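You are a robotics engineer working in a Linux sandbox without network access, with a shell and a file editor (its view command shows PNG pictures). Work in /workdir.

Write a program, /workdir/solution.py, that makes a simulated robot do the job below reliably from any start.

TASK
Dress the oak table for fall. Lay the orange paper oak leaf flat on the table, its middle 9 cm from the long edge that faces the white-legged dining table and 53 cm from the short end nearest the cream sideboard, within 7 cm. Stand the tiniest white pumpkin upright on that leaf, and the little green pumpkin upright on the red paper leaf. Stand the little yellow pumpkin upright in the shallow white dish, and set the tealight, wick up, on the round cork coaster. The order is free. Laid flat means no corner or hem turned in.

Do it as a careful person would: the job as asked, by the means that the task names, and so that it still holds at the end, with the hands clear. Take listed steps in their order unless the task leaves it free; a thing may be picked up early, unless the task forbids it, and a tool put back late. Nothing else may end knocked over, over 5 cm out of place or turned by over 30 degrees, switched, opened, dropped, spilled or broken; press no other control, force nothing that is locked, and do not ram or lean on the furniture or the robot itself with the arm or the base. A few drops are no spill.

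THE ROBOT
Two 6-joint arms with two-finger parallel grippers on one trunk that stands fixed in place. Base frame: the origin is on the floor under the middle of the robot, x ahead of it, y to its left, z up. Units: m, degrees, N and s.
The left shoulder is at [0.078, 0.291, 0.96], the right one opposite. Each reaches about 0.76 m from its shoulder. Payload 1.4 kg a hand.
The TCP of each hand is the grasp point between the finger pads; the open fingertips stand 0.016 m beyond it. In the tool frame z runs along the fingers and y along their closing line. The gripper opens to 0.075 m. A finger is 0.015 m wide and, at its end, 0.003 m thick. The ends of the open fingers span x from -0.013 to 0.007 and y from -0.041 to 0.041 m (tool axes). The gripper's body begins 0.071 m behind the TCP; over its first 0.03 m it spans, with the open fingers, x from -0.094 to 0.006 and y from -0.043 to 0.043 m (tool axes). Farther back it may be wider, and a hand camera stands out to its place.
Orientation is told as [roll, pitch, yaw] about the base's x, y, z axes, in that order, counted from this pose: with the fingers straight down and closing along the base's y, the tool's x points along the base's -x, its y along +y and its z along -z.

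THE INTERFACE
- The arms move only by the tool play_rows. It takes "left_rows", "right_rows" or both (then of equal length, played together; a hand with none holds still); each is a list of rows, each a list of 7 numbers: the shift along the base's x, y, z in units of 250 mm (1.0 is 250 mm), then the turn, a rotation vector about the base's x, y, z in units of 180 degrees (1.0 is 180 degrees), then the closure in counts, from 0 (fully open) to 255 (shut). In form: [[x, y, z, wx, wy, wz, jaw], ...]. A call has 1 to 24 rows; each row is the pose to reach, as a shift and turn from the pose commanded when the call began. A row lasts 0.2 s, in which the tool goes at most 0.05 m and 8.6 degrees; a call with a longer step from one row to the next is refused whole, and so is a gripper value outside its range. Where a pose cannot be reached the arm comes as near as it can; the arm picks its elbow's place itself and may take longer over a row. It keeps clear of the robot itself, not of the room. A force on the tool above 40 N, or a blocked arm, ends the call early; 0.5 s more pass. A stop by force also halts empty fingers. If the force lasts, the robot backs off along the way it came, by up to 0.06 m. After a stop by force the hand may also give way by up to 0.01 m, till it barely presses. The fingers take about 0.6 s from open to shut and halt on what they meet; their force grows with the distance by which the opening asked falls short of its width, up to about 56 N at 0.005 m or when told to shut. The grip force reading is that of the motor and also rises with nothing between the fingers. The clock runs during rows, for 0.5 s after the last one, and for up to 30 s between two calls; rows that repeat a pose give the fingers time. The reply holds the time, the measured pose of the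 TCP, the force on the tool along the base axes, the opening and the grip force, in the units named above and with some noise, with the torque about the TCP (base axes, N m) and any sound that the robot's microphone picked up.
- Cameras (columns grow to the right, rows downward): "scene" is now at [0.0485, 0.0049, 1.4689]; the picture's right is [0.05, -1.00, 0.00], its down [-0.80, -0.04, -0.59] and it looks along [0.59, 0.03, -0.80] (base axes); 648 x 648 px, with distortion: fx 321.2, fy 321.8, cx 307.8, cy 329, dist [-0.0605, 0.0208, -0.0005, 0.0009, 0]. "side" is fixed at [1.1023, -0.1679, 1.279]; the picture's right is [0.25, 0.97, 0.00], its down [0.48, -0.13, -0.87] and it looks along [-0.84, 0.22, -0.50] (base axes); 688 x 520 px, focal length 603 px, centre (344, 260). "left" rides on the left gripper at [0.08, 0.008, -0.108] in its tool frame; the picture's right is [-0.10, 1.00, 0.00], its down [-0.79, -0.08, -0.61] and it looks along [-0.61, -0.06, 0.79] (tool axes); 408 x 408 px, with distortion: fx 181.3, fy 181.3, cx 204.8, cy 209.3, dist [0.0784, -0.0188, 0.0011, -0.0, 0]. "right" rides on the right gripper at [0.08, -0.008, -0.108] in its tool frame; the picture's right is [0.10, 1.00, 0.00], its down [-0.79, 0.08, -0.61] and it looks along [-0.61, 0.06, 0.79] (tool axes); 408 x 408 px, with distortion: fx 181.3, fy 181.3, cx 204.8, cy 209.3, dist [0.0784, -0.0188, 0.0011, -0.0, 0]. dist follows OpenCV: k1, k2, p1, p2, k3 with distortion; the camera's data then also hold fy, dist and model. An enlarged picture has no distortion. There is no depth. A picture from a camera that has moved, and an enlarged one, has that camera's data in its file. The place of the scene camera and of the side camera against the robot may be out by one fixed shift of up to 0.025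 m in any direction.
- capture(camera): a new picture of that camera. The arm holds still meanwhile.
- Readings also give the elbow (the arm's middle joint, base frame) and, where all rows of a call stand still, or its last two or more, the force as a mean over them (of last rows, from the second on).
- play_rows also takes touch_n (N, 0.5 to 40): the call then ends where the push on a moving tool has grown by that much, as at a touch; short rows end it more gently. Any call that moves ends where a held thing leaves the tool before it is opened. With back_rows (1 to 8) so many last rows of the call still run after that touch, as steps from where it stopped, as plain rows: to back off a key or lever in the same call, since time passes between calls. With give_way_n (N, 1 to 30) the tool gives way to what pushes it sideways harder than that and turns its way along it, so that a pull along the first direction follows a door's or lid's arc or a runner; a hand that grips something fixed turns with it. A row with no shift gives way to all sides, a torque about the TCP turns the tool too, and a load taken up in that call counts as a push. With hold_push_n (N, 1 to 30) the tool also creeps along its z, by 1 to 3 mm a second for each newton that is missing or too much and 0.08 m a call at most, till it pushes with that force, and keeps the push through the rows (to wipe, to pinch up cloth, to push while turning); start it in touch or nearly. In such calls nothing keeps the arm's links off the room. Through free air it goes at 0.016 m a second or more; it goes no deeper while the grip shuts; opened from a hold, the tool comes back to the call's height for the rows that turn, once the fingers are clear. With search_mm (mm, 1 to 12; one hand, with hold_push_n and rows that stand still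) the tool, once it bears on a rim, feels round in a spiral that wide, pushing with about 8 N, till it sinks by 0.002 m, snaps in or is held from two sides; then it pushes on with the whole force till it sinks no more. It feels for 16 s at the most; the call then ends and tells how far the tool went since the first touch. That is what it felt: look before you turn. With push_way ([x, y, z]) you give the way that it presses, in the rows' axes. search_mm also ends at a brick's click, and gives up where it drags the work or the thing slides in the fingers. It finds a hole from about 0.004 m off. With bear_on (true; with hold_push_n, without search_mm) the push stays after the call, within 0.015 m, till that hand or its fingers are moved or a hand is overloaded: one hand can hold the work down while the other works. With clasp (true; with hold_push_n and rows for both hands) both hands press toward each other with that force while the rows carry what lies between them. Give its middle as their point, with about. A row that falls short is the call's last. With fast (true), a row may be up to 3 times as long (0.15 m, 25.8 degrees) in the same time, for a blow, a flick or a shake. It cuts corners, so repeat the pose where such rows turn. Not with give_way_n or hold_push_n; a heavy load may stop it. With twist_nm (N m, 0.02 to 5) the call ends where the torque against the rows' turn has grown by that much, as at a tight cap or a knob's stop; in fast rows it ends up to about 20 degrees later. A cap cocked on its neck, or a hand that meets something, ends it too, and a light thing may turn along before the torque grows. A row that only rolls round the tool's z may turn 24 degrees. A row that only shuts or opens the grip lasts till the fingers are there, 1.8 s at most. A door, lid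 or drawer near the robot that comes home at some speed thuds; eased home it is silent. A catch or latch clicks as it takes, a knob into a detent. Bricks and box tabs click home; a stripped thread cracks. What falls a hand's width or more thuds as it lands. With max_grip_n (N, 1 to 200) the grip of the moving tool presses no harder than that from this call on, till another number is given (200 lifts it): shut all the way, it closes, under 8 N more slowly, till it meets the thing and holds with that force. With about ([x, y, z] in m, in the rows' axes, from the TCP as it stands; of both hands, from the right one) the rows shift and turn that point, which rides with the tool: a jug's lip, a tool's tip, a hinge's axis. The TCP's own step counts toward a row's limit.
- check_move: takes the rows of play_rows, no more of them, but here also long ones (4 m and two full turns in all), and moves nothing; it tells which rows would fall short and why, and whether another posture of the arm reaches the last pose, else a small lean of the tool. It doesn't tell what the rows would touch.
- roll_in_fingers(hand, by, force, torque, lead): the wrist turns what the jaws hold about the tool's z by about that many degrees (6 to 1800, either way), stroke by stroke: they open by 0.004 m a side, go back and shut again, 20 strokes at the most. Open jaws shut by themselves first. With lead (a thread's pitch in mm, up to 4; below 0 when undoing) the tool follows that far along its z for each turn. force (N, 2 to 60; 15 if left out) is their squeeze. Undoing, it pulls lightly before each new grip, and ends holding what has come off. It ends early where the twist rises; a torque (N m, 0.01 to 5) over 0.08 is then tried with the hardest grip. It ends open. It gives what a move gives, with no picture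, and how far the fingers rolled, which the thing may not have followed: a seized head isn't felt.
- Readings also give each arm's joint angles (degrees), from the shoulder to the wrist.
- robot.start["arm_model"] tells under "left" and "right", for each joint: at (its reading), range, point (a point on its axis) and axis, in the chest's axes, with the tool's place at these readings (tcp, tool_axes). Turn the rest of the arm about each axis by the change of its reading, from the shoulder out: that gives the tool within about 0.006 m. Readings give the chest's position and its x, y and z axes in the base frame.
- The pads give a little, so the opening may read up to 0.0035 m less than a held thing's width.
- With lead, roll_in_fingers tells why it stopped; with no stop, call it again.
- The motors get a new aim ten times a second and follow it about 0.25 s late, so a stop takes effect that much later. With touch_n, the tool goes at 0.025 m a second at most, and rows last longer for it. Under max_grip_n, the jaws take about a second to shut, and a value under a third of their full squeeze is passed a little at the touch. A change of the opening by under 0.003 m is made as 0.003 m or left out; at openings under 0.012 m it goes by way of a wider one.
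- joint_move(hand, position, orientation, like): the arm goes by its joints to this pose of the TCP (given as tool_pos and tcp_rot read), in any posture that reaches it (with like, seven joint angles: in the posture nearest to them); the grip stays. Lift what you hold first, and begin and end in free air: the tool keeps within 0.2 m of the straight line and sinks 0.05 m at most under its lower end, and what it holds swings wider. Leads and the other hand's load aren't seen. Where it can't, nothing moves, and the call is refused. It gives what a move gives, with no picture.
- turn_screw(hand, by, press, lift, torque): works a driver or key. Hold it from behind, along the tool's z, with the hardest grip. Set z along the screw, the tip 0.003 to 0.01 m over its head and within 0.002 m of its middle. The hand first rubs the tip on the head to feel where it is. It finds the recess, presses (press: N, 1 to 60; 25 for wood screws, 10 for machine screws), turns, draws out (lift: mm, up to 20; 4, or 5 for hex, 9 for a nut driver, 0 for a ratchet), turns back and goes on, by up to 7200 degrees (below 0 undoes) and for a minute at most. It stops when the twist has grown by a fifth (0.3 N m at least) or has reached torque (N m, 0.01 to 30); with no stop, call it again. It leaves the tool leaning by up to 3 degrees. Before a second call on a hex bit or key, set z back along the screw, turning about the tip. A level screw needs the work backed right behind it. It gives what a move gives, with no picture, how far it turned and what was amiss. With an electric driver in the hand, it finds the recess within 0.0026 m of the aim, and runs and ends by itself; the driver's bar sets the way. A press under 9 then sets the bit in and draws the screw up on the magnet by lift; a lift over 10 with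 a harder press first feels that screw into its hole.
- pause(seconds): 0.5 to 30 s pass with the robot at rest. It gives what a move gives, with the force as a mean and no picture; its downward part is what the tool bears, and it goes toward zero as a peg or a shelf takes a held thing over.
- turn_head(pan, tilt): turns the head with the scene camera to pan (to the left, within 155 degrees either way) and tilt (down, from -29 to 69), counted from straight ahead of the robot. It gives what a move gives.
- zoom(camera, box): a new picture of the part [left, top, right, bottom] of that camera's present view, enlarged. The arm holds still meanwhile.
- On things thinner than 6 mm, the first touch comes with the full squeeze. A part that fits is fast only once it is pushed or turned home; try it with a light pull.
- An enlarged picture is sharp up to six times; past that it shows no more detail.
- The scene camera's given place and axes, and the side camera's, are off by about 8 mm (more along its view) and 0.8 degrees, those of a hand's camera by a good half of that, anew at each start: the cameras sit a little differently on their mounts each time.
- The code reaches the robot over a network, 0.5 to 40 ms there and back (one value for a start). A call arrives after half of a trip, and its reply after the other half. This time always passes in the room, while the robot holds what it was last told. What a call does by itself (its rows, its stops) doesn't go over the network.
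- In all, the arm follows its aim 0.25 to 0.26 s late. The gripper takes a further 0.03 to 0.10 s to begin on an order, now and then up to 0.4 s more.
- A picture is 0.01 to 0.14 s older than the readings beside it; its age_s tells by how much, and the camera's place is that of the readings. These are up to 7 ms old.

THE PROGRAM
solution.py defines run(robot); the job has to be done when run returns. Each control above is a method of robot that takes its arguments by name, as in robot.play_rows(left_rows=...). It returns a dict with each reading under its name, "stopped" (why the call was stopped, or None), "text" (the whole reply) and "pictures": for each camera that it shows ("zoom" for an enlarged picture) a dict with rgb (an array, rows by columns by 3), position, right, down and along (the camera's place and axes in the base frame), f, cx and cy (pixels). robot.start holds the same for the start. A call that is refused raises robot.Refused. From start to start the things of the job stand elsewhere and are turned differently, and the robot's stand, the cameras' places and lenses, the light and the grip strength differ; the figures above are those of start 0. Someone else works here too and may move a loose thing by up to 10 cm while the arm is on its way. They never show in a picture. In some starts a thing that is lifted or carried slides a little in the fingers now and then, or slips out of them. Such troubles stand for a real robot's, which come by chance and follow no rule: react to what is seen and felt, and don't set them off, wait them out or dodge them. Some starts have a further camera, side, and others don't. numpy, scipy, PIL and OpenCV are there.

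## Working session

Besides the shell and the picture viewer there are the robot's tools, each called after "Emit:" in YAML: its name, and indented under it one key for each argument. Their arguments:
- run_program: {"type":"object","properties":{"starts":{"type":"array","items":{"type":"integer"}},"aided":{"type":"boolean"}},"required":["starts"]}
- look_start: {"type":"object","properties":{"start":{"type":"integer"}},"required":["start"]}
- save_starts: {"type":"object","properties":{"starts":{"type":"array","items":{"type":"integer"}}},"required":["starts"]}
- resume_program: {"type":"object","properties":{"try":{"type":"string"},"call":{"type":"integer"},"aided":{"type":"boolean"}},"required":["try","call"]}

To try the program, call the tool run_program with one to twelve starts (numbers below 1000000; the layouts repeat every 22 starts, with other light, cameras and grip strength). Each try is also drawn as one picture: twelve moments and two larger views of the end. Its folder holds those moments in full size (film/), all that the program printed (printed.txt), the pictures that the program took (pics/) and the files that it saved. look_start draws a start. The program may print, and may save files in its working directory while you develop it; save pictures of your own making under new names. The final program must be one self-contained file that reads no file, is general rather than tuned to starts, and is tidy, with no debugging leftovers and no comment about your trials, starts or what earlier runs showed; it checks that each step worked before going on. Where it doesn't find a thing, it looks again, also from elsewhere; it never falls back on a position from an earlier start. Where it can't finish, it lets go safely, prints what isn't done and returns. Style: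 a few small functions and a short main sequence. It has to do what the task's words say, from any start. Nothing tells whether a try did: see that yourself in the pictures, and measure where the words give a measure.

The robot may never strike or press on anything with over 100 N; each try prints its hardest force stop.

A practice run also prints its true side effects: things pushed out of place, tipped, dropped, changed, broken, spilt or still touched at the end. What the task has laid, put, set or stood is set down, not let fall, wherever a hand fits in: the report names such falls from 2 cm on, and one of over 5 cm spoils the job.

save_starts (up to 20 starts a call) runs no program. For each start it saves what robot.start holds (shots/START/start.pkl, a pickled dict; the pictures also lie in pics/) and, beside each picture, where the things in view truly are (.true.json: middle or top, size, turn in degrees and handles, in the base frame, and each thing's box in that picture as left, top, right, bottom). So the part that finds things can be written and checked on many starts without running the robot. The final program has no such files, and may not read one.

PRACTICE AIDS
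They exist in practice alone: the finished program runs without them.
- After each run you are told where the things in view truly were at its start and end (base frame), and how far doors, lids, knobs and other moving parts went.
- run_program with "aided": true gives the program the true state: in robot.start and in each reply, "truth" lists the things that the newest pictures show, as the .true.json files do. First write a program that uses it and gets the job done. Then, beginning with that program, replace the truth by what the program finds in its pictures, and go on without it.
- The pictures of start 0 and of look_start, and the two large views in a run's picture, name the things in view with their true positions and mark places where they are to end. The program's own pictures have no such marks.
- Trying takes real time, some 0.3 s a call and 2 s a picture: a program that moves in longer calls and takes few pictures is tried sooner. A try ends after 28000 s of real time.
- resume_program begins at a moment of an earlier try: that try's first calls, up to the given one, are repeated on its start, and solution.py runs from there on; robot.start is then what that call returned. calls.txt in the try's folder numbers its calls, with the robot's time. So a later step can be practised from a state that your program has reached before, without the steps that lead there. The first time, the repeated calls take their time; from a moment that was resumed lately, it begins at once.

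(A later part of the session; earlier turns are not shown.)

```bash
cd /workdir; ls; wc -l main.py debug.py; cat build.sh; sed -n 1,330p main.py
```

```text
__pycache__
build.sh
debug.py
exp_drag.py
exp_tip.py
main.py
old1.py
old3.py
pics
runs
shots
solution.py
start0
tools
view
 1043 main.py
   56 debug.py
 1099 total
#!/bin/sh
cd /workdir; if [ "$1" = clean ]; then cp main.py solution.py; else cat main.py debug.py > solution.py; fi; python3 -m py_compile solution.py
"""Dresses the oak table for fall.

The head camera surveys the table, the next job within reach is planned round the other things,
and a hand camera guides the last centimetres. The next survey shows whether the job has held;
if it has not, it is planned anew. Lengths are in metres, angles in degrees.
"""
from collections import Counter, namedtuple

import cv2
import numpy as np
from numpy.linalg import norm
from scipy import ndimage
from scipy.optimize import least_squares
from scipy.spatial import cKDTree
from scipy.spatial.transform import Rotation

# ------------------------------------------------------------------ the job

TABLE = 0.78
LEAF_FROM_EDGE, LEAF_FROM_END = 0.09, 0.53
TIPPED = 25
UP = np.array([0.0, 0.0, 1.0])

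# A thing's outline is a spheroid (radius, half its depth) whose middle is `level` over its foot.
Kind = namedtuple('Kind', 'colour radius depth level height')
KINDS = {
    'yellow pumpkin': Kind('yellow', 0.0335, 0.0275, 0.027, 0.062),
    'green pumpkin': Kind('green', 0.0325, 0.028, 0.026, 0.066),
    'white pumpkin': Kind('white', 0.027, 0.023, 0.021, 0.052),
    'tealight': Kind('white', 0.0185, 0.001, 0.015, 0.017),
    'dish': Kind('white', 0.0745, 0.002, 0.019, 0.020),
    'coaster': Kind('cork', 0.05, 0.003, 0.004, 0.006),
    'oak leaf': Kind('orange', 0.065, 0, 0, 0),
    'red leaf': Kind('red', 0.065, 0, 0, 0),
}
PUMPKINS = ('white pumpkin', 'green pumpkin', 'yellow pumpkin')
SOLIDS = ('tealight', *PUMPKINS)

# Where a thing belongs, how high that seat is, how far off its middle the thing may be aimed
# and within what distance it counts as in place. Far jobs come first, while the way is free.
Job = namedtuple('Job', 'base seat slack within')
JOBS = {
    'tealight': Job('coaster', 0.006, 0.028, 0.034),
    'green pumpkin': Job('red leaf', 0.0, 0.021, 0.030),
    'oak leaf': Job('leaf spot', 0.0, 0.036, 0.045),
    'white pumpkin': Job('oak leaf', 0.0, 0.021, 0.030),
    'yellow pumpkin': Job('dish', 0.006, 0.007, 0.025),
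}


class Trouble(Exception):
    """A step has not gone as planned."""


def flat(vector):
    return vector * (1 - UP)


def unit(vector):
    return vector / np.maximum(norm(vector, axis=-1, keepdims=True), 1e-9)


def angle_of(cosine):
    return np.degrees(np.arccos(np.clip(cosine, -1, 1)))


def heading(vector):
    return np.degrees(np.arctan2(vector[..., 1], vector[..., 0]))


# ------------------------------------------------------------------ the arms
# Joints: azimuth, shoulder, elbow, wrist pitch, wrist sway, roll.

SHOULDERS = {'left': np.array([0.06, 0.3, 0.96]), 'right': np.array([0.06, -0.3, 0.96])}
OFFSET, UPPER_ARM, FOREARM, WRIST_LINK, STRAIGHT = 0.02, 0.264, 0.2522, 0.074, 13.76
SPAN = 0.513
WRIST = np.array([-0.044, 0, -0.1663])
FINGERS_DOWN = np.diag([-1.0, 1.0, -1.0])
JOINT_LOW = np.array([-140, -84, 0, -84, -84, -114])
JOINT_HIGH = np.array([140, 114, 135, 84, 84, 114])
FOLDED = np.array([0.0, -10, 95, 70, 0, 0])
OPEN, GRIP_FORCE = 0.075, 10
FRICTION = np.array([0.2, 0.7, 0.45, 0.42, 0.25, 0.25])


def turn(axis, degrees):
    cos, sin = np.cos(np.radians(degrees)), np.sin(np.radians(degrees))
    matrix, i, j = np.zeros(np.shape(cos) + (3, 3)), (axis + 1) % 3, (axis + 2) % 3
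    matrix[..., axis, axis], matrix[..., i, i], matrix[..., j, j] = 1, cos, cos
    matrix[..., j, i], matrix[..., i, j] = sin, -sin
    return matrix


def attitude(yaw, tilt, roll=0.0):
    """Tool axes with the fingers tilted from straight down toward the heading `yaw`."""
    return turn(2, yaw) @ turn(1, -tilt) @ FINGERS_DOWN @ turn(2, roll)


def joints_for(side, tcp, axes):
    """The joints that come nearest to a pose, and by how much the arm could stretch further."""
    wrist = tcp + axes @ WRIST - SHOULDERS[side]
    azimuth = heading(wrist)
    local = turn(2, -azimuth) @ axes
    pitch = np.arctan2(-local[..., 2, 2], local[..., 0, 2])
    out = norm(wrist[..., :2], axis=-1) - OFFSET - WRIST_LINK * np.cos(pitch)
    up = wrist[..., 2] + WRIST_LINK * np.sin(pitch)
    span = np.clip(np.hypot(out, up), 0.1, SPAN)
    bend = np.arccos((span ** 2 - UPPER_ARM ** 2 - FOREARM ** 2) / (2 * UPPER_ARM * FOREARM))
    shoulder = np.arctan2(out, up) - np.arcsin(FOREARM * np.sin(bend) / span)
    elbow = bend + np.radians(STRAIGHT)
    rest = [shoulder, elbow, pitch + np.pi / 2 - shoulder - elbow,
            np.arcsin(np.clip(local[..., 1, 2], -1, 1)),
            np.arctan2(local[..., 1, 0], local[..., 1, 1])]
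    return np.stack([azimuth, *np.degrees(rest)], -1), SPAN - np.hypot(out, up)


def links(side, joints):
    """The places of the elbow, the pitch joint and the wrist."""
    azimuth, shoulder, elbow, pitch = np.moveaxis(joints, -1, 0)[:4]
    plane = turn(2, azimuth)
    places = [SHOULDERS[side] + OFFSET * plane[..., 0]]
    for length, lean in ((UPPER_ARM, shoulder), (FOREARM, shoulder + elbow - STRAIGHT),
                         (WRIST_LINK, shoulder + elbow + pitch)):
        places.append(places[-1] + length * (plane @ turn(1, lean))[..., 2])
    return places[1:]


def pose_of(side, joints):
    axes = (turn(2, joints[..., 0]) @ turn(1, joints[..., 1:4].sum(-1) - 90)
            @ turn(2, joints[..., 4]) @ turn(1, 90) @ turn(2, joints[..., 5]))
    return links(side, joints)[-1] - axes @ WRIST, axes


def within_reach(side, pose):
    return pose_of(side, joints_for(side, *pose)[0])


def swing_from(start, end):
    """The rotation vectors that take tool axes into other ones."""
    return Rotation.from_matrix(end @ np.swapaxes(start, -1, -2)).as_rotvec()


def between(start, end, count=12):
    """Poses along the straight way from one pose to another."""
    share = np.linspace(0, 1, count)[:, None]
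    return (start[0] + share * (end[0] - start[0]),
            Rotation.from_rotvec(share * swing_from(start[1], end[1])).as_matrix() @ start[1])


def rows_needed(start, end, stride, degrees):
    return np.maximum(norm(end[0] - start[0], axis=-1) / stride,
                      np.degrees(norm(swing_from(start[1], end[1]), axis=-1)) / degrees)


class Arm:
    """One arm. Its aim leads each joint by that joint's friction, which it learns as it moves."""

    def __init__(self, robot, side):
        self.robot, self.side, self.reply = robot, side, robot.start
        self.aim, self.wanted, self.opening = self.pose(), self.joints(), OPEN
        self.friction, self.mount = FRICTION.copy(), np.zeros(3)

    def pose(self):
        angles = self.reply[self.side + '_tcp_rot']
        axes = Rotation.from_euler('xyz', angles, degrees=True).as_matrix() @ FINGERS_DOWN
        return np.array(self.reply[self.side + '_tool_pos']), axes

    def joints(self):
        return joints_for(self.side, *self.pose())[0]

    def width(self):
        return self.reply[self.side + '_width']

    def play(self, postures, **options):
        """Commands joint postures row by row, with rows put in where a step would be too long."""
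        aims = [self.aim]
        for pose in zip(*pose_of(self.side, postures)):
            count = 2 + int(rows_needed(aims[-1], pose, 0.048, 8.3))
            aims += [*zip(*between(aims[-1], pose, count))][1:]
        jaw = round(255 * (1 - self.opening / OPEN))
        for first in range(1, len(aims), 24):
            batch = aims[first:first + 24]
            options[self.side + '_rows'] = [
                np.r_[(tcp - self.aim[0]) / 0.25, swing_from(self.aim[1], axes) / np.pi].tolist() + [jaw]
                for tcp, axes in batch]
            self.reply, self.aim = self.robot.play_rows(**options), batch[-1]
            if self.reply['stopped']:
                self.aim, self.wanted = self.pose(), self.joints()
                raise Trouble(f'the {self.side} arm {self.reply["stopped"]}')

    def follow(self, waypoints, stride=0.03, free=True):
        """Goes through joint postures, by at most `stride` a row; not `free` means near a touch."""
        corners = [self.joints() if free else self.wanted, *waypoints]
        corners = np.clip(corners, JOINT_LOW - 3, JOINT_HIGH + 3)
        fine = np.concatenate([np.linspace(a, b, 10) for a, b in zip(corners, corners[1:])])
        rows = rows_needed(pose_of(self.side, fine[:-1]), pose_of(self.side, fine[1:]), stride, 5)
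        rows = np.r_[0, rows.cumsum()]
        marks = np.linspace(0, rows[-1], int(rows[-1]) + 2)
        path = np.transpose([np.interp(marks, rows, joint) for joint in fine.T])
        ways = np.clip(np.diff(path, axis=0) / 0.06, -1, 1)
        self.wanted = path[-1]
        self.play(path[1:] + self.friction * ways)
        if free:
            if norm(self.pose()[0] - pose_of(self.side, self.wanted)[0]) > 0.025:
                raise Trouble(f'the {self.side} arm has fallen short')
            short = np.clip(self.wanted - self.joints(), -0.5, 0.5) * np.trunc(ways[-1])
            self.friction = np.clip(self.friction + 0.3 * short, FRICTION / 2, 1.6 * FRICTION)

    def line(self, *poses, stride=0.03, free=True):
        start = self.pose() if free else pose_of(self.side, self.wanted)
        legs = [joints_for(self.side, *between(a, b))[0][1:] for a, b in zip((start, *poses), poses)]
        self.follow(np.concatenate(legs), stride, free)

    def feel_down(self, depth, step=0.003):
        """Sinks in small steps until the hand is held up; says whether it was."""
        tcp, axes = pose_of(self.side, self.wanted)
        lags = [self.pose()[0][2] - tcp[2]]
        for sunk in np.arange(step, depth + step, step):
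            self.line((tcp - sunk * UP, axes), free=False)
            lags.append(self.pose()[0][2] - (tcp[2] - sunk))
            if len(lags) > 2 and lags[-1] - lags[-3] > 1.4 * step and lags[-1] > step:
                return True
        return False

    def set_fingers(self, opening):
        """Eases the aim to where the arm is, then moves the fingers."""
        self.wanted = self.joints()
        self.play(self.wanted[None])
        self.opening = opening
        self.play(self.wanted[None], max_grip_n=GRIP_FORCE)

    def holds(self):
        return self.opening == 0 and self.width() > 0.02 and self.reply[self.side + '_grip_force'] > 2

    def unfold(self, tcp, axes):
        """Swings round folded, then comes down on a pose from above."""
        above = joints_for(self.side, tcp + 0.05 * UP, axes)[0]
        self.follow([np.r_[above[0], FOLDED[1:]], above, joints_for(self.side, tcp, axes)[0]])

    def park(self, aside=125):
        """Lets go, setting down what it still holds; rises, folds and swings out of the head's view."""
        if self.holds():
            self.feel_down(0.15)
        if self.opening == 0:
            self.set_fingers(OPEN)
        tcp, axes = self.pose()
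        high = flat(tcp) + max(TABLE + 0.17, tcp[2]) * UP
        rise = joints_for(self.side, *between((tcp, axes), (high, axes)))[0]
        aside *= np.sign(SHOULDERS[self.side][1])
        self.follow([*rise, np.r_[rise[-1, 0], FOLDED[1:]], np.r_[aside, FOLDED[1:]]])
        self.restate_aim()

    def restate_aim(self):
        """Commands the aim outright, so that the robot surely counts the next rows from it."""
        self.aim = pose_of(self.side, self.wanted)
        angles = Rotation.from_matrix(self.aim[1] @ FINGERS_DOWN).as_euler('xyz', degrees=True)
        self.reply = self.robot.joint_move(hand=self.side, position=self.aim[0].tolist(),
                                           orientation=angles.tolist())

    def picture(self, box=(0, 0, 408, 408)):
        return self.robot.zoom(camera=self.side, box=list(box))['pictures']['zoom']

    def check_camera(self):
        """Parks in stages, and measures how the camera sits on its mount by what stays dark."""
        pictures = []
        for aside in (75, 100, 125):
            self.park(aside)
            pictures.append(self.picture((104, 150, 304, 350)))
        grey = np.max([picture['rgb'].mean(2) for picture in pictures], 0)
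        self.mount = mount_error(Camera(pictures[-1]), grey, *self.pose(), self.width())

    def look(self):
        tcp, axes = self.pose()
        return View(self.picture(), axes @ self.mount, tcp)


# ------------------------------------------------------------------ seeing
# Colours are log(R/G), log(G/B) and log brightness, less those of the table's wood.
# Each has a rule for its pixels, its typical hue and how far a patch may be from that.

COLOURS = {
    'white': (lambda a, b, v: (a + 0.6 * b < -0.075) & (b < 0.04) & (a > -0.3) & (v > -0.6),
              (-0.12, -0.09), 0.09),
    'green': (lambda a, b, v: (a - 0.5 * b < -0.13) & (b > 0.05) & (v > -1.3), (-0.18, 0.23), 0.12),
    'yellow': (lambda a, b, v: (b > 0.25) & (a < 0.12 + 0.15 * b) & (a > -0.05), (0.09, 0.72), 0.22),
    'cork': (lambda a, b, v: (b + 0.5 * a > 0.16) & (a > -0.02) & (a < 0.28) & (v > -0.8),
             (0.08, 0.28), 0.08),
    'orange': (lambda a, b, v: (a + 0.5 * b > 0.18) & (a < 0.34) & (v > -0.6), (0.2, 0.29), 0.1),
    'red': (lambda a, b, v: (a > 0.3) & (v > -0.8), (0.54, 0.18), 0.18),
}
Sighting = namedtuple('Sighting', 'quality place')


def by_quality(sightings):
    return sorted(sightings, key=lambda sighting: -sighting.quality)


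def disc(size):
    return cv2.getStructuringElement(cv2.MORPH_ELLIPSE, (size, size))


def pieces(mask):
    count, labels, stats, _ = cv2.connectedComponentsWithStats(cv2.morphologyEx(mask, cv2.MORPH_OPEN, disc(3)))
    return [labels == i for i in range(1, count) if stats[i, cv2.CC_STAT_AREA] > 25]


def local_mean(image, mask):
    weight = np.float32(mask)[..., None]
    return cv2.blur(image * weight, (15, 15)) / (cv2.blur(weight, (15, 15))[..., None] + 1e-6)


def outline_of(mask):
    contours = cv2.findContours(mask.astype(np.uint8), cv2.RETR_EXTERNAL, cv2.CHAIN_APPROX_NONE)[0]
    return max(contours, key=len)[:, 0]


class Camera:
    """The geometry of an undistorted picture whose stated place is out by `shift`."""

    def __init__(self, picture, shift=0):
        self.eye = np.array(picture['position']) + shift
        self.axes = np.array([picture['right'], picture['down'], picture['along']])
        self.focal, self.centre = picture['f'], np.array([picture['cx'], picture['cy']])

    def rays(self, pixels):
        slopes = (pixels - self.centre) / self.focal
        return unit(np.concatenate([slopes, np.ones_like(slopes[..., :1])], -1) @ self.axes)

    def on_plane(self, pixels, height=TABLE):
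        rays = self.rays(pixels)
```

```bash
cd /workdir; sed -n 330,700p main.py
```

```text
        rays = self.rays(pixels)
        return self.eye + rays * (height - self.eye[2]) / np.minimum(rays[..., 2:], -1e-3)

    def project(self, points):
        local = (points - self.eye) @ self.axes.T
        return self.centre + self.focal * local[..., :2] / np.maximum(local[..., 2:], 1e-3)

    def sample(self, image, points, outside):
        pixels = self.project(points).astype(np.float32)
        return cv2.remap(image, pixels, None, cv2.INTER_LINEAR, borderValue=(outside,) * 3)


class View(Camera):
    """A picture with its colours set against the wood that shows round a given point."""

    def __init__(self, picture, shift, around):
        super().__init__(picture, shift)
        log = np.log(cv2.GaussianBlur(picture['rgb'].astype(np.float32), (0, 0), 0.8) + 4)
        a, b, v = log[..., 0] - log[..., 1], log[..., 1] - log[..., 2], log.mean(2)
        ground = self.on_plane(np.dstack(np.indices(a.shape)[::-1]))
        wood = ((norm(flat(ground - around), axis=2) < 0.3) & (v > 4.1)
                & (a > 0.08) & (a < 0.3) & (b > 0.06) & (b < 0.35))
        self.tone = np.dstack([a, b, v])
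        self.tone -= np.median(self.tone[wood], 0) if wood.any() else np.float32([0.19, 0.19, 5])
        robot = (self.tone[..., 2] < -0.9) & (self.tone[..., 1] < 0)
        self.blind = np.pad(cv2.dilate(robot.astype(np.uint8), disc(7))[2:-2, 2:-2], 2,
                            constant_values=1)

    def patches(self, colour):
        """Masks of a colour, each reaching to where the hue is halfway to that of its surroundings."""
        rule, typical, tolerance = COLOURS[colour]
        hue, mask = self.tone[..., :2], rule(*self.tone.transpose(2, 0, 1)).astype(np.uint8)
        mask = sum((patch for patch in pieces(mask) if norm(np.median(hue[patch], 0) - typical) < tolerance),
                   np.zeros_like(mask))
        wide = cv2.dilate(mask, disc(7))
        own, other = (norm(hue - local_mean(hue, part), axis=2) for part in (mask, 1 - wide))
        return pieces(mask | wide & (own < other))

    def find(self, name, expected=None, height_doubt=0.001):
        """All that looks like the thing, the best first."""
        kind, patches = KINDS[name], self.patches(KINDS[name].colour)
        if kind.height:
            found = [each for patch in patches for each in self.fit_round(patch, kind, expected, height_doubt)]
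        else:
            found = self.fit_leaves(patches, kind)
        return by_quality(found)

    def edge_on(self, point):
        return unit(self.eye - point)[2] < 0.45

    def fit_leaves(self, patches, kind):
        """A leaf is the hull of a large patch and the small ones near it, since it may be covered."""
        edges = [self.on_plane(outline_of(patch))[:, :2].astype(np.float32) for patch in patches]
        for edge in (edge for edge in edges if 0.0015 < cv2.contourArea(edge) < 0.016):
            near = [other for other in edges if norm(other - edge.mean(0), axis=1).max() < 0.13]
            hull = cv2.moments(cv2.convexHull(np.concatenate([edge, *near])))
            middle = np.array([hull['m10'] / hull['m00'], hull['m01'] / hull['m00'], TABLE])
            yield Sighting(1 - 2 * abs(np.sqrt(hull['m00'] / np.pi) / kind.radius - 1), middle)

    def fit_round(self, patch, kind, expected, height_doubt):
        """Fits the kind's outline to a patch; the quality is the share of it that is seen."""
        patch = ndimage.binary_fill_holes(cv2.morphologyEx(patch.astype(np.uint8), cv2.MORPH_CLOSE, disc(5)))
        edge = outline_of(patch)
        edge = edge[self.blind[edge[:, 1], edge[:, 0]] == 0]
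        inside = cv2.distanceTransform(np.pad(patch, 1).astype(np.uint8), cv2.DIST_L2, 5)[1:-1, 1:-1].copy()
        height = TABLE + kind.level if expected is None else expected[2]
        stretch = np.array([1, 1, kind.radius / kind.depth])
        rays, tolerance = unit(self.rays(edge) * stretch), 0.06 * kind.radius

        def misses(place, rays):
            return (norm(np.cross((place - self.eye) * stretch, rays), axis=1) - kind.radius) / tolerance

        for _ in range(3):
            _, thickness, _, pixel = cv2.minMaxLoc(inside)
            cv2.circle(inside, pixel, int(thickness * 1.3), 0, -1)
            place = self.on_plane(np.array(pixel), height)
            if expected is not None and self.edge_on(expected):
                place = self.eye + unit(place - self.eye) * norm(expected - self.eye)
            if not max(3.5, 0.2 * self.focal * kind.radius / norm(place - self.eye)) < thickness:
                continue
            for gate in (8, 3.3):
                near = rays[abs(misses(place, rays)) < gate]
                if len(near) >= 15:
                    place = least_squares(
                        lambda p: np.r_[misses(p, near), np.full(10, 0.3 * (p[2] - height) / height_doubt)],
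                        place, loss='soft_l1', x_scale=0.01).x
            spokes = edge[abs(misses(place, rays)) < 1.6] - self.project(place)
            on_table = abs(place[2] - height) < 0.012 + 2 * height_doubt
            yield Sighting(on_table * len(set(heading(spokes) // 15)) / 24, place)

    def fit_sliver(self, kind, expected):
        """Ranges a white top by its width alone, which still holds when it is seen edge-on."""
        mask = np.any([np.zeros_like(self.blind), *self.patches(kind.colour)], 0)
        across = unit(np.cross(expected - self.eye, UP))
        for group in pieces(cv2.dilate(mask.astype(np.uint8), disc(7))):
            rays = self.rays(np.argwhere(group & mask)[:, ::-1])
            width = np.ptp(rays @ across) + 0.5 / self.focal
            yield Sighting(1, self.eye + unit(rays.mean(0)) * 2 * kind.radius / width)

    def fit_rim(self, kind, place, stem=UP):
        """Moves a pumpkin's outline to where the tone steps most, which holds in shadow too."""
        squash = np.eye(3) - (1 - kind.depth / kind.radius) * np.outer(stem, stem)
        across = unit(np.cross(place - self.eye, UP))
        ways = [across, unit(np.cross(across, place - self.eye)), 15 * (place - self.eye)]
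        for size in (0.002, 0.0007):
            sight = np.linalg.solve(squash, place - self.eye)
            circle = Rotation.from_rotvec(np.radians(np.c_[0:360:10]) * unit(sight)).apply(unit(np.cross(sight, UP)))
            rim = circle @ squash / np.sqrt(kind.radius ** -2 - norm(sight) ** -2)
            places = place + size * np.mgrid[-7:8, -7:8, -7:8].reshape(3, -1).T @ ways
            outer, inner = (self.sample(self.tone, places[:, None] + scale * rim, 0) for scale in (1.06, 0.94))
            scores = np.tanh(norm((outer - inner) * [13, 7, 3], axis=2)).mean(1)
            place = places[scores.argmax()]
        return Sighting(scores.max() - 0.1, place)

    def spot(self, name, expected, within, stem=UP):
        """The thing's place as a hand sees it, if that is near where it is expected; else None."""
        kind, found = KINDS[name], self.find(name, expected, height_doubt=0.011)
        if name == 'tealight' and self.edge_on(expected):
            found = self.fit_sliver(kind, expected)
        elif name in PUMPKINS:
            guesses = [self.eye + unit(place - self.eye) * norm(expected - self.eye) for _, place in found]
            found = [self.fit_rim(kind, guess, stem) for guess in (expected, *guesses)
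                     if norm(guess - expected) < 0.12]
        found = by_quality(Sighting(quality - 2 * norm(place - expected), place) for quality, place in found
                           if quality > 0.45 and abs(place[2] - expected[2]) < 0.034)
        return found[0].place if found and norm(flat(found[0].place - expected)) < within else None

    def rib_axis(self, kind, place):
        """The axis of a pumpkin: the one whose meridians follow the ribs best."""
        frames = turn(2, 137.5 * np.arange(1500)) @ turn(1, angle_of(np.linspace(1, 0, 1500)))
        polar, around = np.meshgrid(np.arange(15, 170, 10), np.arange(0, 360, 5))
        normals = (turn(2, around) @ turn(1, polar))[..., 2].reshape(-1, 3)
        skin = 0.95 * normals * [kind.radius, kind.radius, kind.depth] * (1 - 0.3 * UP * normals ** 8)
        size = self.focal * kind.radius / norm(self.eye - place)
        fine, coarse = (cv2.GaussianBlur(self.tone[..., 2], (0, 0), size / part) for part in (30, 10))
        ribs = self.sample(np.clip(fine - coarse, -0.08, 0.08), place + skin @ frames.transpose(0, 2, 1), 0)
        shown = (unit(self.eye - place) @ frames @ normals.T > 0.4).reshape(-1, *polar.shape)
        meridians = (ribs.reshape(shown.shape) * shown).sum(2) ** 2 / (shown.sum(2) + 1)
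        return frames[np.argmax(meridians.sum(1) / shown.sum((1, 2))), :, 2]

    def stem_of(self, kind, place):
        """The way that a pumpkin's stem points: to the end where a stalk stands out from its flanks."""
        place = self.fit_rim(kind, place).place
        axis, toward_eye = self.rib_axis(kind, place), unit(self.eye - place)
        across = np.linspace(-0.015, 0.015, 31)[:, None] * unit(np.cross(axis, toward_eye))
        stalk = np.linspace(0.85 * kind.depth, kind.height - kind.level - 0.003, 8)[:, None, None]

        def contrast(end):
            strip = cv2.blur(self.sample(self.tone, place + stalk * end + across, 0), (4, 1))
            flanks = norm(strip[:, 10:-10] - [strip[:, :-20], strip[:, 20:]], axis=3)
            return flanks.min(0).mean(0).max() - 0.05 * end @ toward_eye

        return axis if angle_of(axis[2]) < TIPPED else max(axis, -axis, key=contrast)


def mount_error(camera, grey, tcp, axes, width):
    """The camera's shift, in tool axes, that puts the fingertips where they show; none if in doubt."""
    tips = tcp + np.array([[0.004, side * (width / 2 + 0.0035), 0.016] for side in (-1, 1)]) @ axes.T
    grey = cv2.GaussianBlur(grey, (0, 0), 0.8)
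    expected, seen, half = camera.project(tips), [], int(0.1 * camera.focal)
    for corner in np.maximum(expected.astype(int) - half, 0):
        crop = grey[corner[1]:corner[1] + 3 * half, corner[0]:corner[0] + 2 * half]
        dark, light = np.percentile(crop, 3), np.median(crop[:half // 2])
        mask = cv2.morphologyEx((crop < (dark + light) / 2).astype(np.uint8), cv2.MORPH_OPEN, disc(3))
        if light < 2 * dark or not mask.any():
            return np.zeros(3)
        edge = outline_of(mask)
        seen.append(corner + edge[edge[:, 1] <= edge[:, 1].min() + 1].mean(0))
    toward_tips, ray = tips.mean(0) - camera.eye, camera.rays(np.mean(seen, 0))
    scale = norm(expected[1] - expected[0]) / norm(seen[1] - seen[0])
    error = (toward_tips - ray * scale * (toward_tips @ camera.axes[2]) / (ray @ camera.axes[2])) @ axes
    return error * (norm(error) < 0.015)


def table_frame(view, places):
    """The table's near left corner and its axes: inward and to the right along the long edge."""
    middle = np.r_[places.mean(0)[:2], TABLE]
    tone = view.tone * np.float32([3, 3, 1])
    no_wood = (view.tone[..., 2] < -0.9) | (norm(view.tone[..., :2], axis=2) > 0.15)
    tone[cv2.dilate(no_wood.astype(np.uint8), disc(7)) > 0] = np.nan

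    def steps(outward, along, stretch):
        """Changes of tone across lines that lie ever further out, beyond all the things."""
        distances = ((places - middle) @ outward).max() + np.arange(0.015, 0.3, 0.002)
        tones = view.sample(tone, middle + distances[:, None, None] * outward + stretch[:, None] * along, np.nan)
        return distances[2:-2], np.clip(np.nan_to_num(tones[:-4] - tones[4:]), -0.09, 0.09).mean(1)

    edges = []
    for yaw in heading(middle) + np.arange(-70, 70):
        inward, right = (turn(2, yaw) * [1, -1, 1]).T[:2]
        distances, change = steps(-inward, right, np.arange(-0.3, 0.7, 0.01))
        edges.append((change[:, 2].max(), distances[change[:, 2].argmax()], inward, right))
    _, to_edge, inward, right = max(edges, key=lambda edge: edge[0])
    distances, change = steps(-right, inward, np.arange(0.02, 0.74, 0.005) - to_edge)
    strength = norm(change, axis=1)
    first = np.argmax(strength > 0.5 * strength.max())
    to_end = distances[first + strength[first:first + 6].argmax()]
    return middle - to_edge * inward - to_end * right, np.array([inward, right])


def clutter_in(view, corner, axes, places):
    """Points that may be filled by things outside the job: all space that shows no bare wood.

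    The carved bookend and the lid slope up from their left ends, which bounds the height there.
    """
    a, b, v = view.tone.transpose(2, 0, 1)
    mask = ((np.hypot(a, b) > 0.17) | (v < -0.75)).astype(np.uint8)
    for name, place in places.items():
        points = place + 1.25 * (shape_of(name) if name in SOLIDS else shape_of('dish') * [1, 1, 0] * KINDS[name].radius / 0.07)
        cv2.fillConvexPoly(mask, cv2.convexHull(view.project(points).astype(np.int32)), 0)
    mask = cv2.morphologyEx(cv2.morphologyEx(mask, cv2.MORPH_OPEN, disc(3)), cv2.MORPH_CLOSE, disc(9))
    cells = corner + np.dstack(np.mgrid[0.01:0.6:0.006, 0.02:1.1:0.006]) @ axes
    filled = view.sample(mask, cells, 0) > 0
    columns = np.arange(filled.shape[1])
    run = 0.006 * (columns - np.maximum.accumulate(np.where(filled, 0, columns), axis=1))
    points = []
    for height in np.arange(0.005, 0.21, 0.01):
        filled &= (view.sample(mask, cells + height * UP, 0) > 0) & (height < 0.04 + 0.7 * run)
        points.append(cells[filled] + height * UP)
    return np.concatenate(points)


def shape_of(name):
    """Points that fill a thing, from its middle; of the dish only the rim."""
    kind = KINDS[name]
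    points = np.mgrid[-0.076:0.077:0.004, -0.076:0.077:0.004, 0:0.07:0.004].reshape(3, -1).T
    points[:, 2] = kind.height - kind.level - points[:, 2]
    out, up = norm(points[:, :2], axis=1), points[:, 2]
    if 'pumpkin' in name:
        inside = (np.hypot(out / kind.radius, up / kind.depth) < 1.04) | (out < 0.007)
    else:
        inside = (out < kind.radius) & (out > kind.radius - 0.016)
    return points[inside & (up > -kind.level)]


class Scene(namedtuple('Scene', 'places tipped corner axes clutter')):
    """Where the things of the job are and how they lean, where the table is and what else is on it."""

    def place(self, name):
        if name == 'leaf spot':
            return self.corner + [LEAF_FROM_EDGE, LEAF_FROM_END] @ self.axes
        return self.places[name]

    def stem(self, name):
        return self.tipped.get(name, UP)

    def shifted(self, by):
        places = {name: place + by for name, place in self.places.items()}
        return self._replace(places=places, corner=self.corner + by, clutter=self.clutter + by)

    def changed(self, name, place):
        return self._replace(places={**self.places, name: place})

    def obstacles(self, but=None):
        things = [place + shape_of(name) for name, place in self.places.items()
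                  if name != but and name in SOLIDS + ('dish',)]
        return cKDTree(np.concatenate([self.clutter, PLATFORM, *things]), balanced_tree=False)

    def off_base(self, name):
        """How far a thing is from where it belongs; infinite if either is not seen."""
        base = JOBS[name].base
        if name not in self.places or base not in (*self.places, 'leaf spot'):
            return np.inf
        return norm(flat(self.place(name) - self.place(base)))

    def open_jobs(self):
        return [name for name, job in JOBS.items() if self.off_base(name) > job.within or name in self.tipped]


def best_of(sightings):
    """One place for each thing; a patch goes to the kind that it fits best."""
    places = {}
    for (quality, place), name in sorted(sightings, key=lambda each: -each[0].quality):
        taken = any(norm(flat(place - other)) < 0.03 and JOBS.get(name, JOBS['oak leaf']).base != rival
                    and JOBS.get(rival, JOBS['oak leaf']).base != name for rival, (_, other) in places.items())
        if name not in places and not taken and quality > 0.55 and norm(place[:2]) < 0.95:
            places[name] = Sighting(quality, place)
    return places


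class Head:
    """The head camera, whose stated place is corrected by what the hand cameras see."""

    def __init__(self, robot):
        self.robot, self.pan = robot, robot.start['head pan, tilt'][0]
        self.shift, self.frame, self.from_hand = np.zeros(3), None, {}

    def view(self, box=(0, 0, 648, 648), aside=0):
        self.robot.turn_head(pan=self.pan + aside, tilt=54)
        return self.zoom(box)

    def zoom(self, box):
        picture = self.robot.zoom(camera='scene', box=[float(side) for side in box])['pictures']['zoom']
        return View(picture, self.shift, turn(2, self.pan) @ [0.55, 0, TABLE])

    def close_up(self, whole, place, half=54):
        pixel = np.clip(whole.project(place), half, 648 - half)
        return self.zoom([*(pixel - half), *(pixel + half)])

    def find_things(self):
        """Looks ahead, then closer and to both sides, until all things are clearly seen."""
        sightings, wide = [], (110, 110, 538, 538)
        for box, aside in ((wide, 0), ((90, 180, 370, 460), 0), ((280, 180, 560, 460), 0), (wide, 25), (wide, -25)):
            view = self.view(box, aside)
            sightings += [(Sighting(quality - abs(aside) / 250, place), name)
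                          for name in KINDS for quality, place in view.find(name)]
            best = best_of(sightings)
            if len(best) == len(KINDS) and min(quality for quality, _ in best.values()) > 0.7:
                break
        if not best:
            raise Trouble('nothing of the job is to be seen')
        places = {name: place for name, (_, place) in best.items()}
        for name, job in JOBS.items():
            if {name, job.base} <= set(places) and norm(flat(places[name] - places[job.base])) < 0.05:
                toward_eye = view.eye - places[name]
                places[name] = places[name] + toward_eye * job.seat / toward_eye[2]
        return places

    def face_work(self):
        """Turns to the things, and measures its height over them by the size of the dish."""
        places = self.find_things()
        self.pan = float(heading(np.mean([*places.values()], 0)))
        if 'dish' in places:
            close = self.close_up(self.view(), places['dish'], 75)
            for quality, dish in close.find('dish', height_doubt=1.0)[:1]:
                self.shift[2] += (quality > 0.7) * np.clip(TABLE + KINDS['dish'].level - dish[2], -0.035, 0.035)

    def survey(self):
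        """The scene as it stands, brought into line with what a hand has just seen of it."""
        places, whole = self.find_things(), self.view()
        if self.frame is None:
            corner, axes = table_frame(whole, np.array([*places.values()]))
            self.frame = corner - flat(self.shift), axes
        corner, axes = self.frame[0] + flat(self.shift), self.frame[1]
        stems = {name: self.close_up(whole, places[name]).stem_of(KINDS[name], places[name])
                 for name in PUMPKINS if name in places}
        tipped = {name: stem for name, stem in stems.items() if angle_of(stem[2]) > TIPPED}
        scene = Scene(places, tipped, corner, axes, clutter_in(whole, corner, axes, places))
        for name, seen in self.from_hand.items():
            if name in places and norm(gap := flat(seen - places[name])) < 0.07:
                self.shift, scene = self.shift + gap, scene.shifted(gap)
        self.from_hand = {}
        return scene


# ------------------------------------------------------------------ planning

PLATFORM = np.mgrid[0.035:0.156:0.01, -0.405:0.406:0.01, 0.793:0.894:0.02].reshape(3, -1).T
FINGERTIP = np.array([-0.003, 0, 0.016])
HOVER, ROOMY, TIGHT = 0.09, 0.012, 0.002
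MOST_TRIES = 8
SEARCH = np.array([(0.08, 0.06), (0.12, 0.26), (0.12, 0.5), (0.3, 0.1), (0.28, 0.36)])

# How a hand works on a thing: the point of the tool that meets it, that point's height over the
# thing's foot, the fingers' opening and the tilts and rolls of the hand that are of use.
Hold = namedtuple('Hold', 'point height opening tilts rolls')
Stances = namedtuple('Stances', 'tcp axes room merit')
# A planned step; `start` and `end` are poses of the tool, `goal` is where the thing's foot ends.
Step = namedtuple('Step', 'merit room action side name hold start end goal')
CHANCE = np.random.default_rng(0)


def grasp_of(name):
    if name == 'tealight':
        return Hold(np.array([-0.002, 0, 0.010]), 0.010, 0.06, np.r_[0:40:5, 40:58:2], [0])
    return Hold(np.array([-0.002, 0, 0.003]), KINDS[name].level + 0.001, OPEN,
                np.r_[-40:40:5, 40:62:2], [0, -15, 15, -30, 30])


def press_of(name):
    rolls = [0] if name == 'oak leaf' else [0, -45, 45, -70, 70, -90, 90]
```

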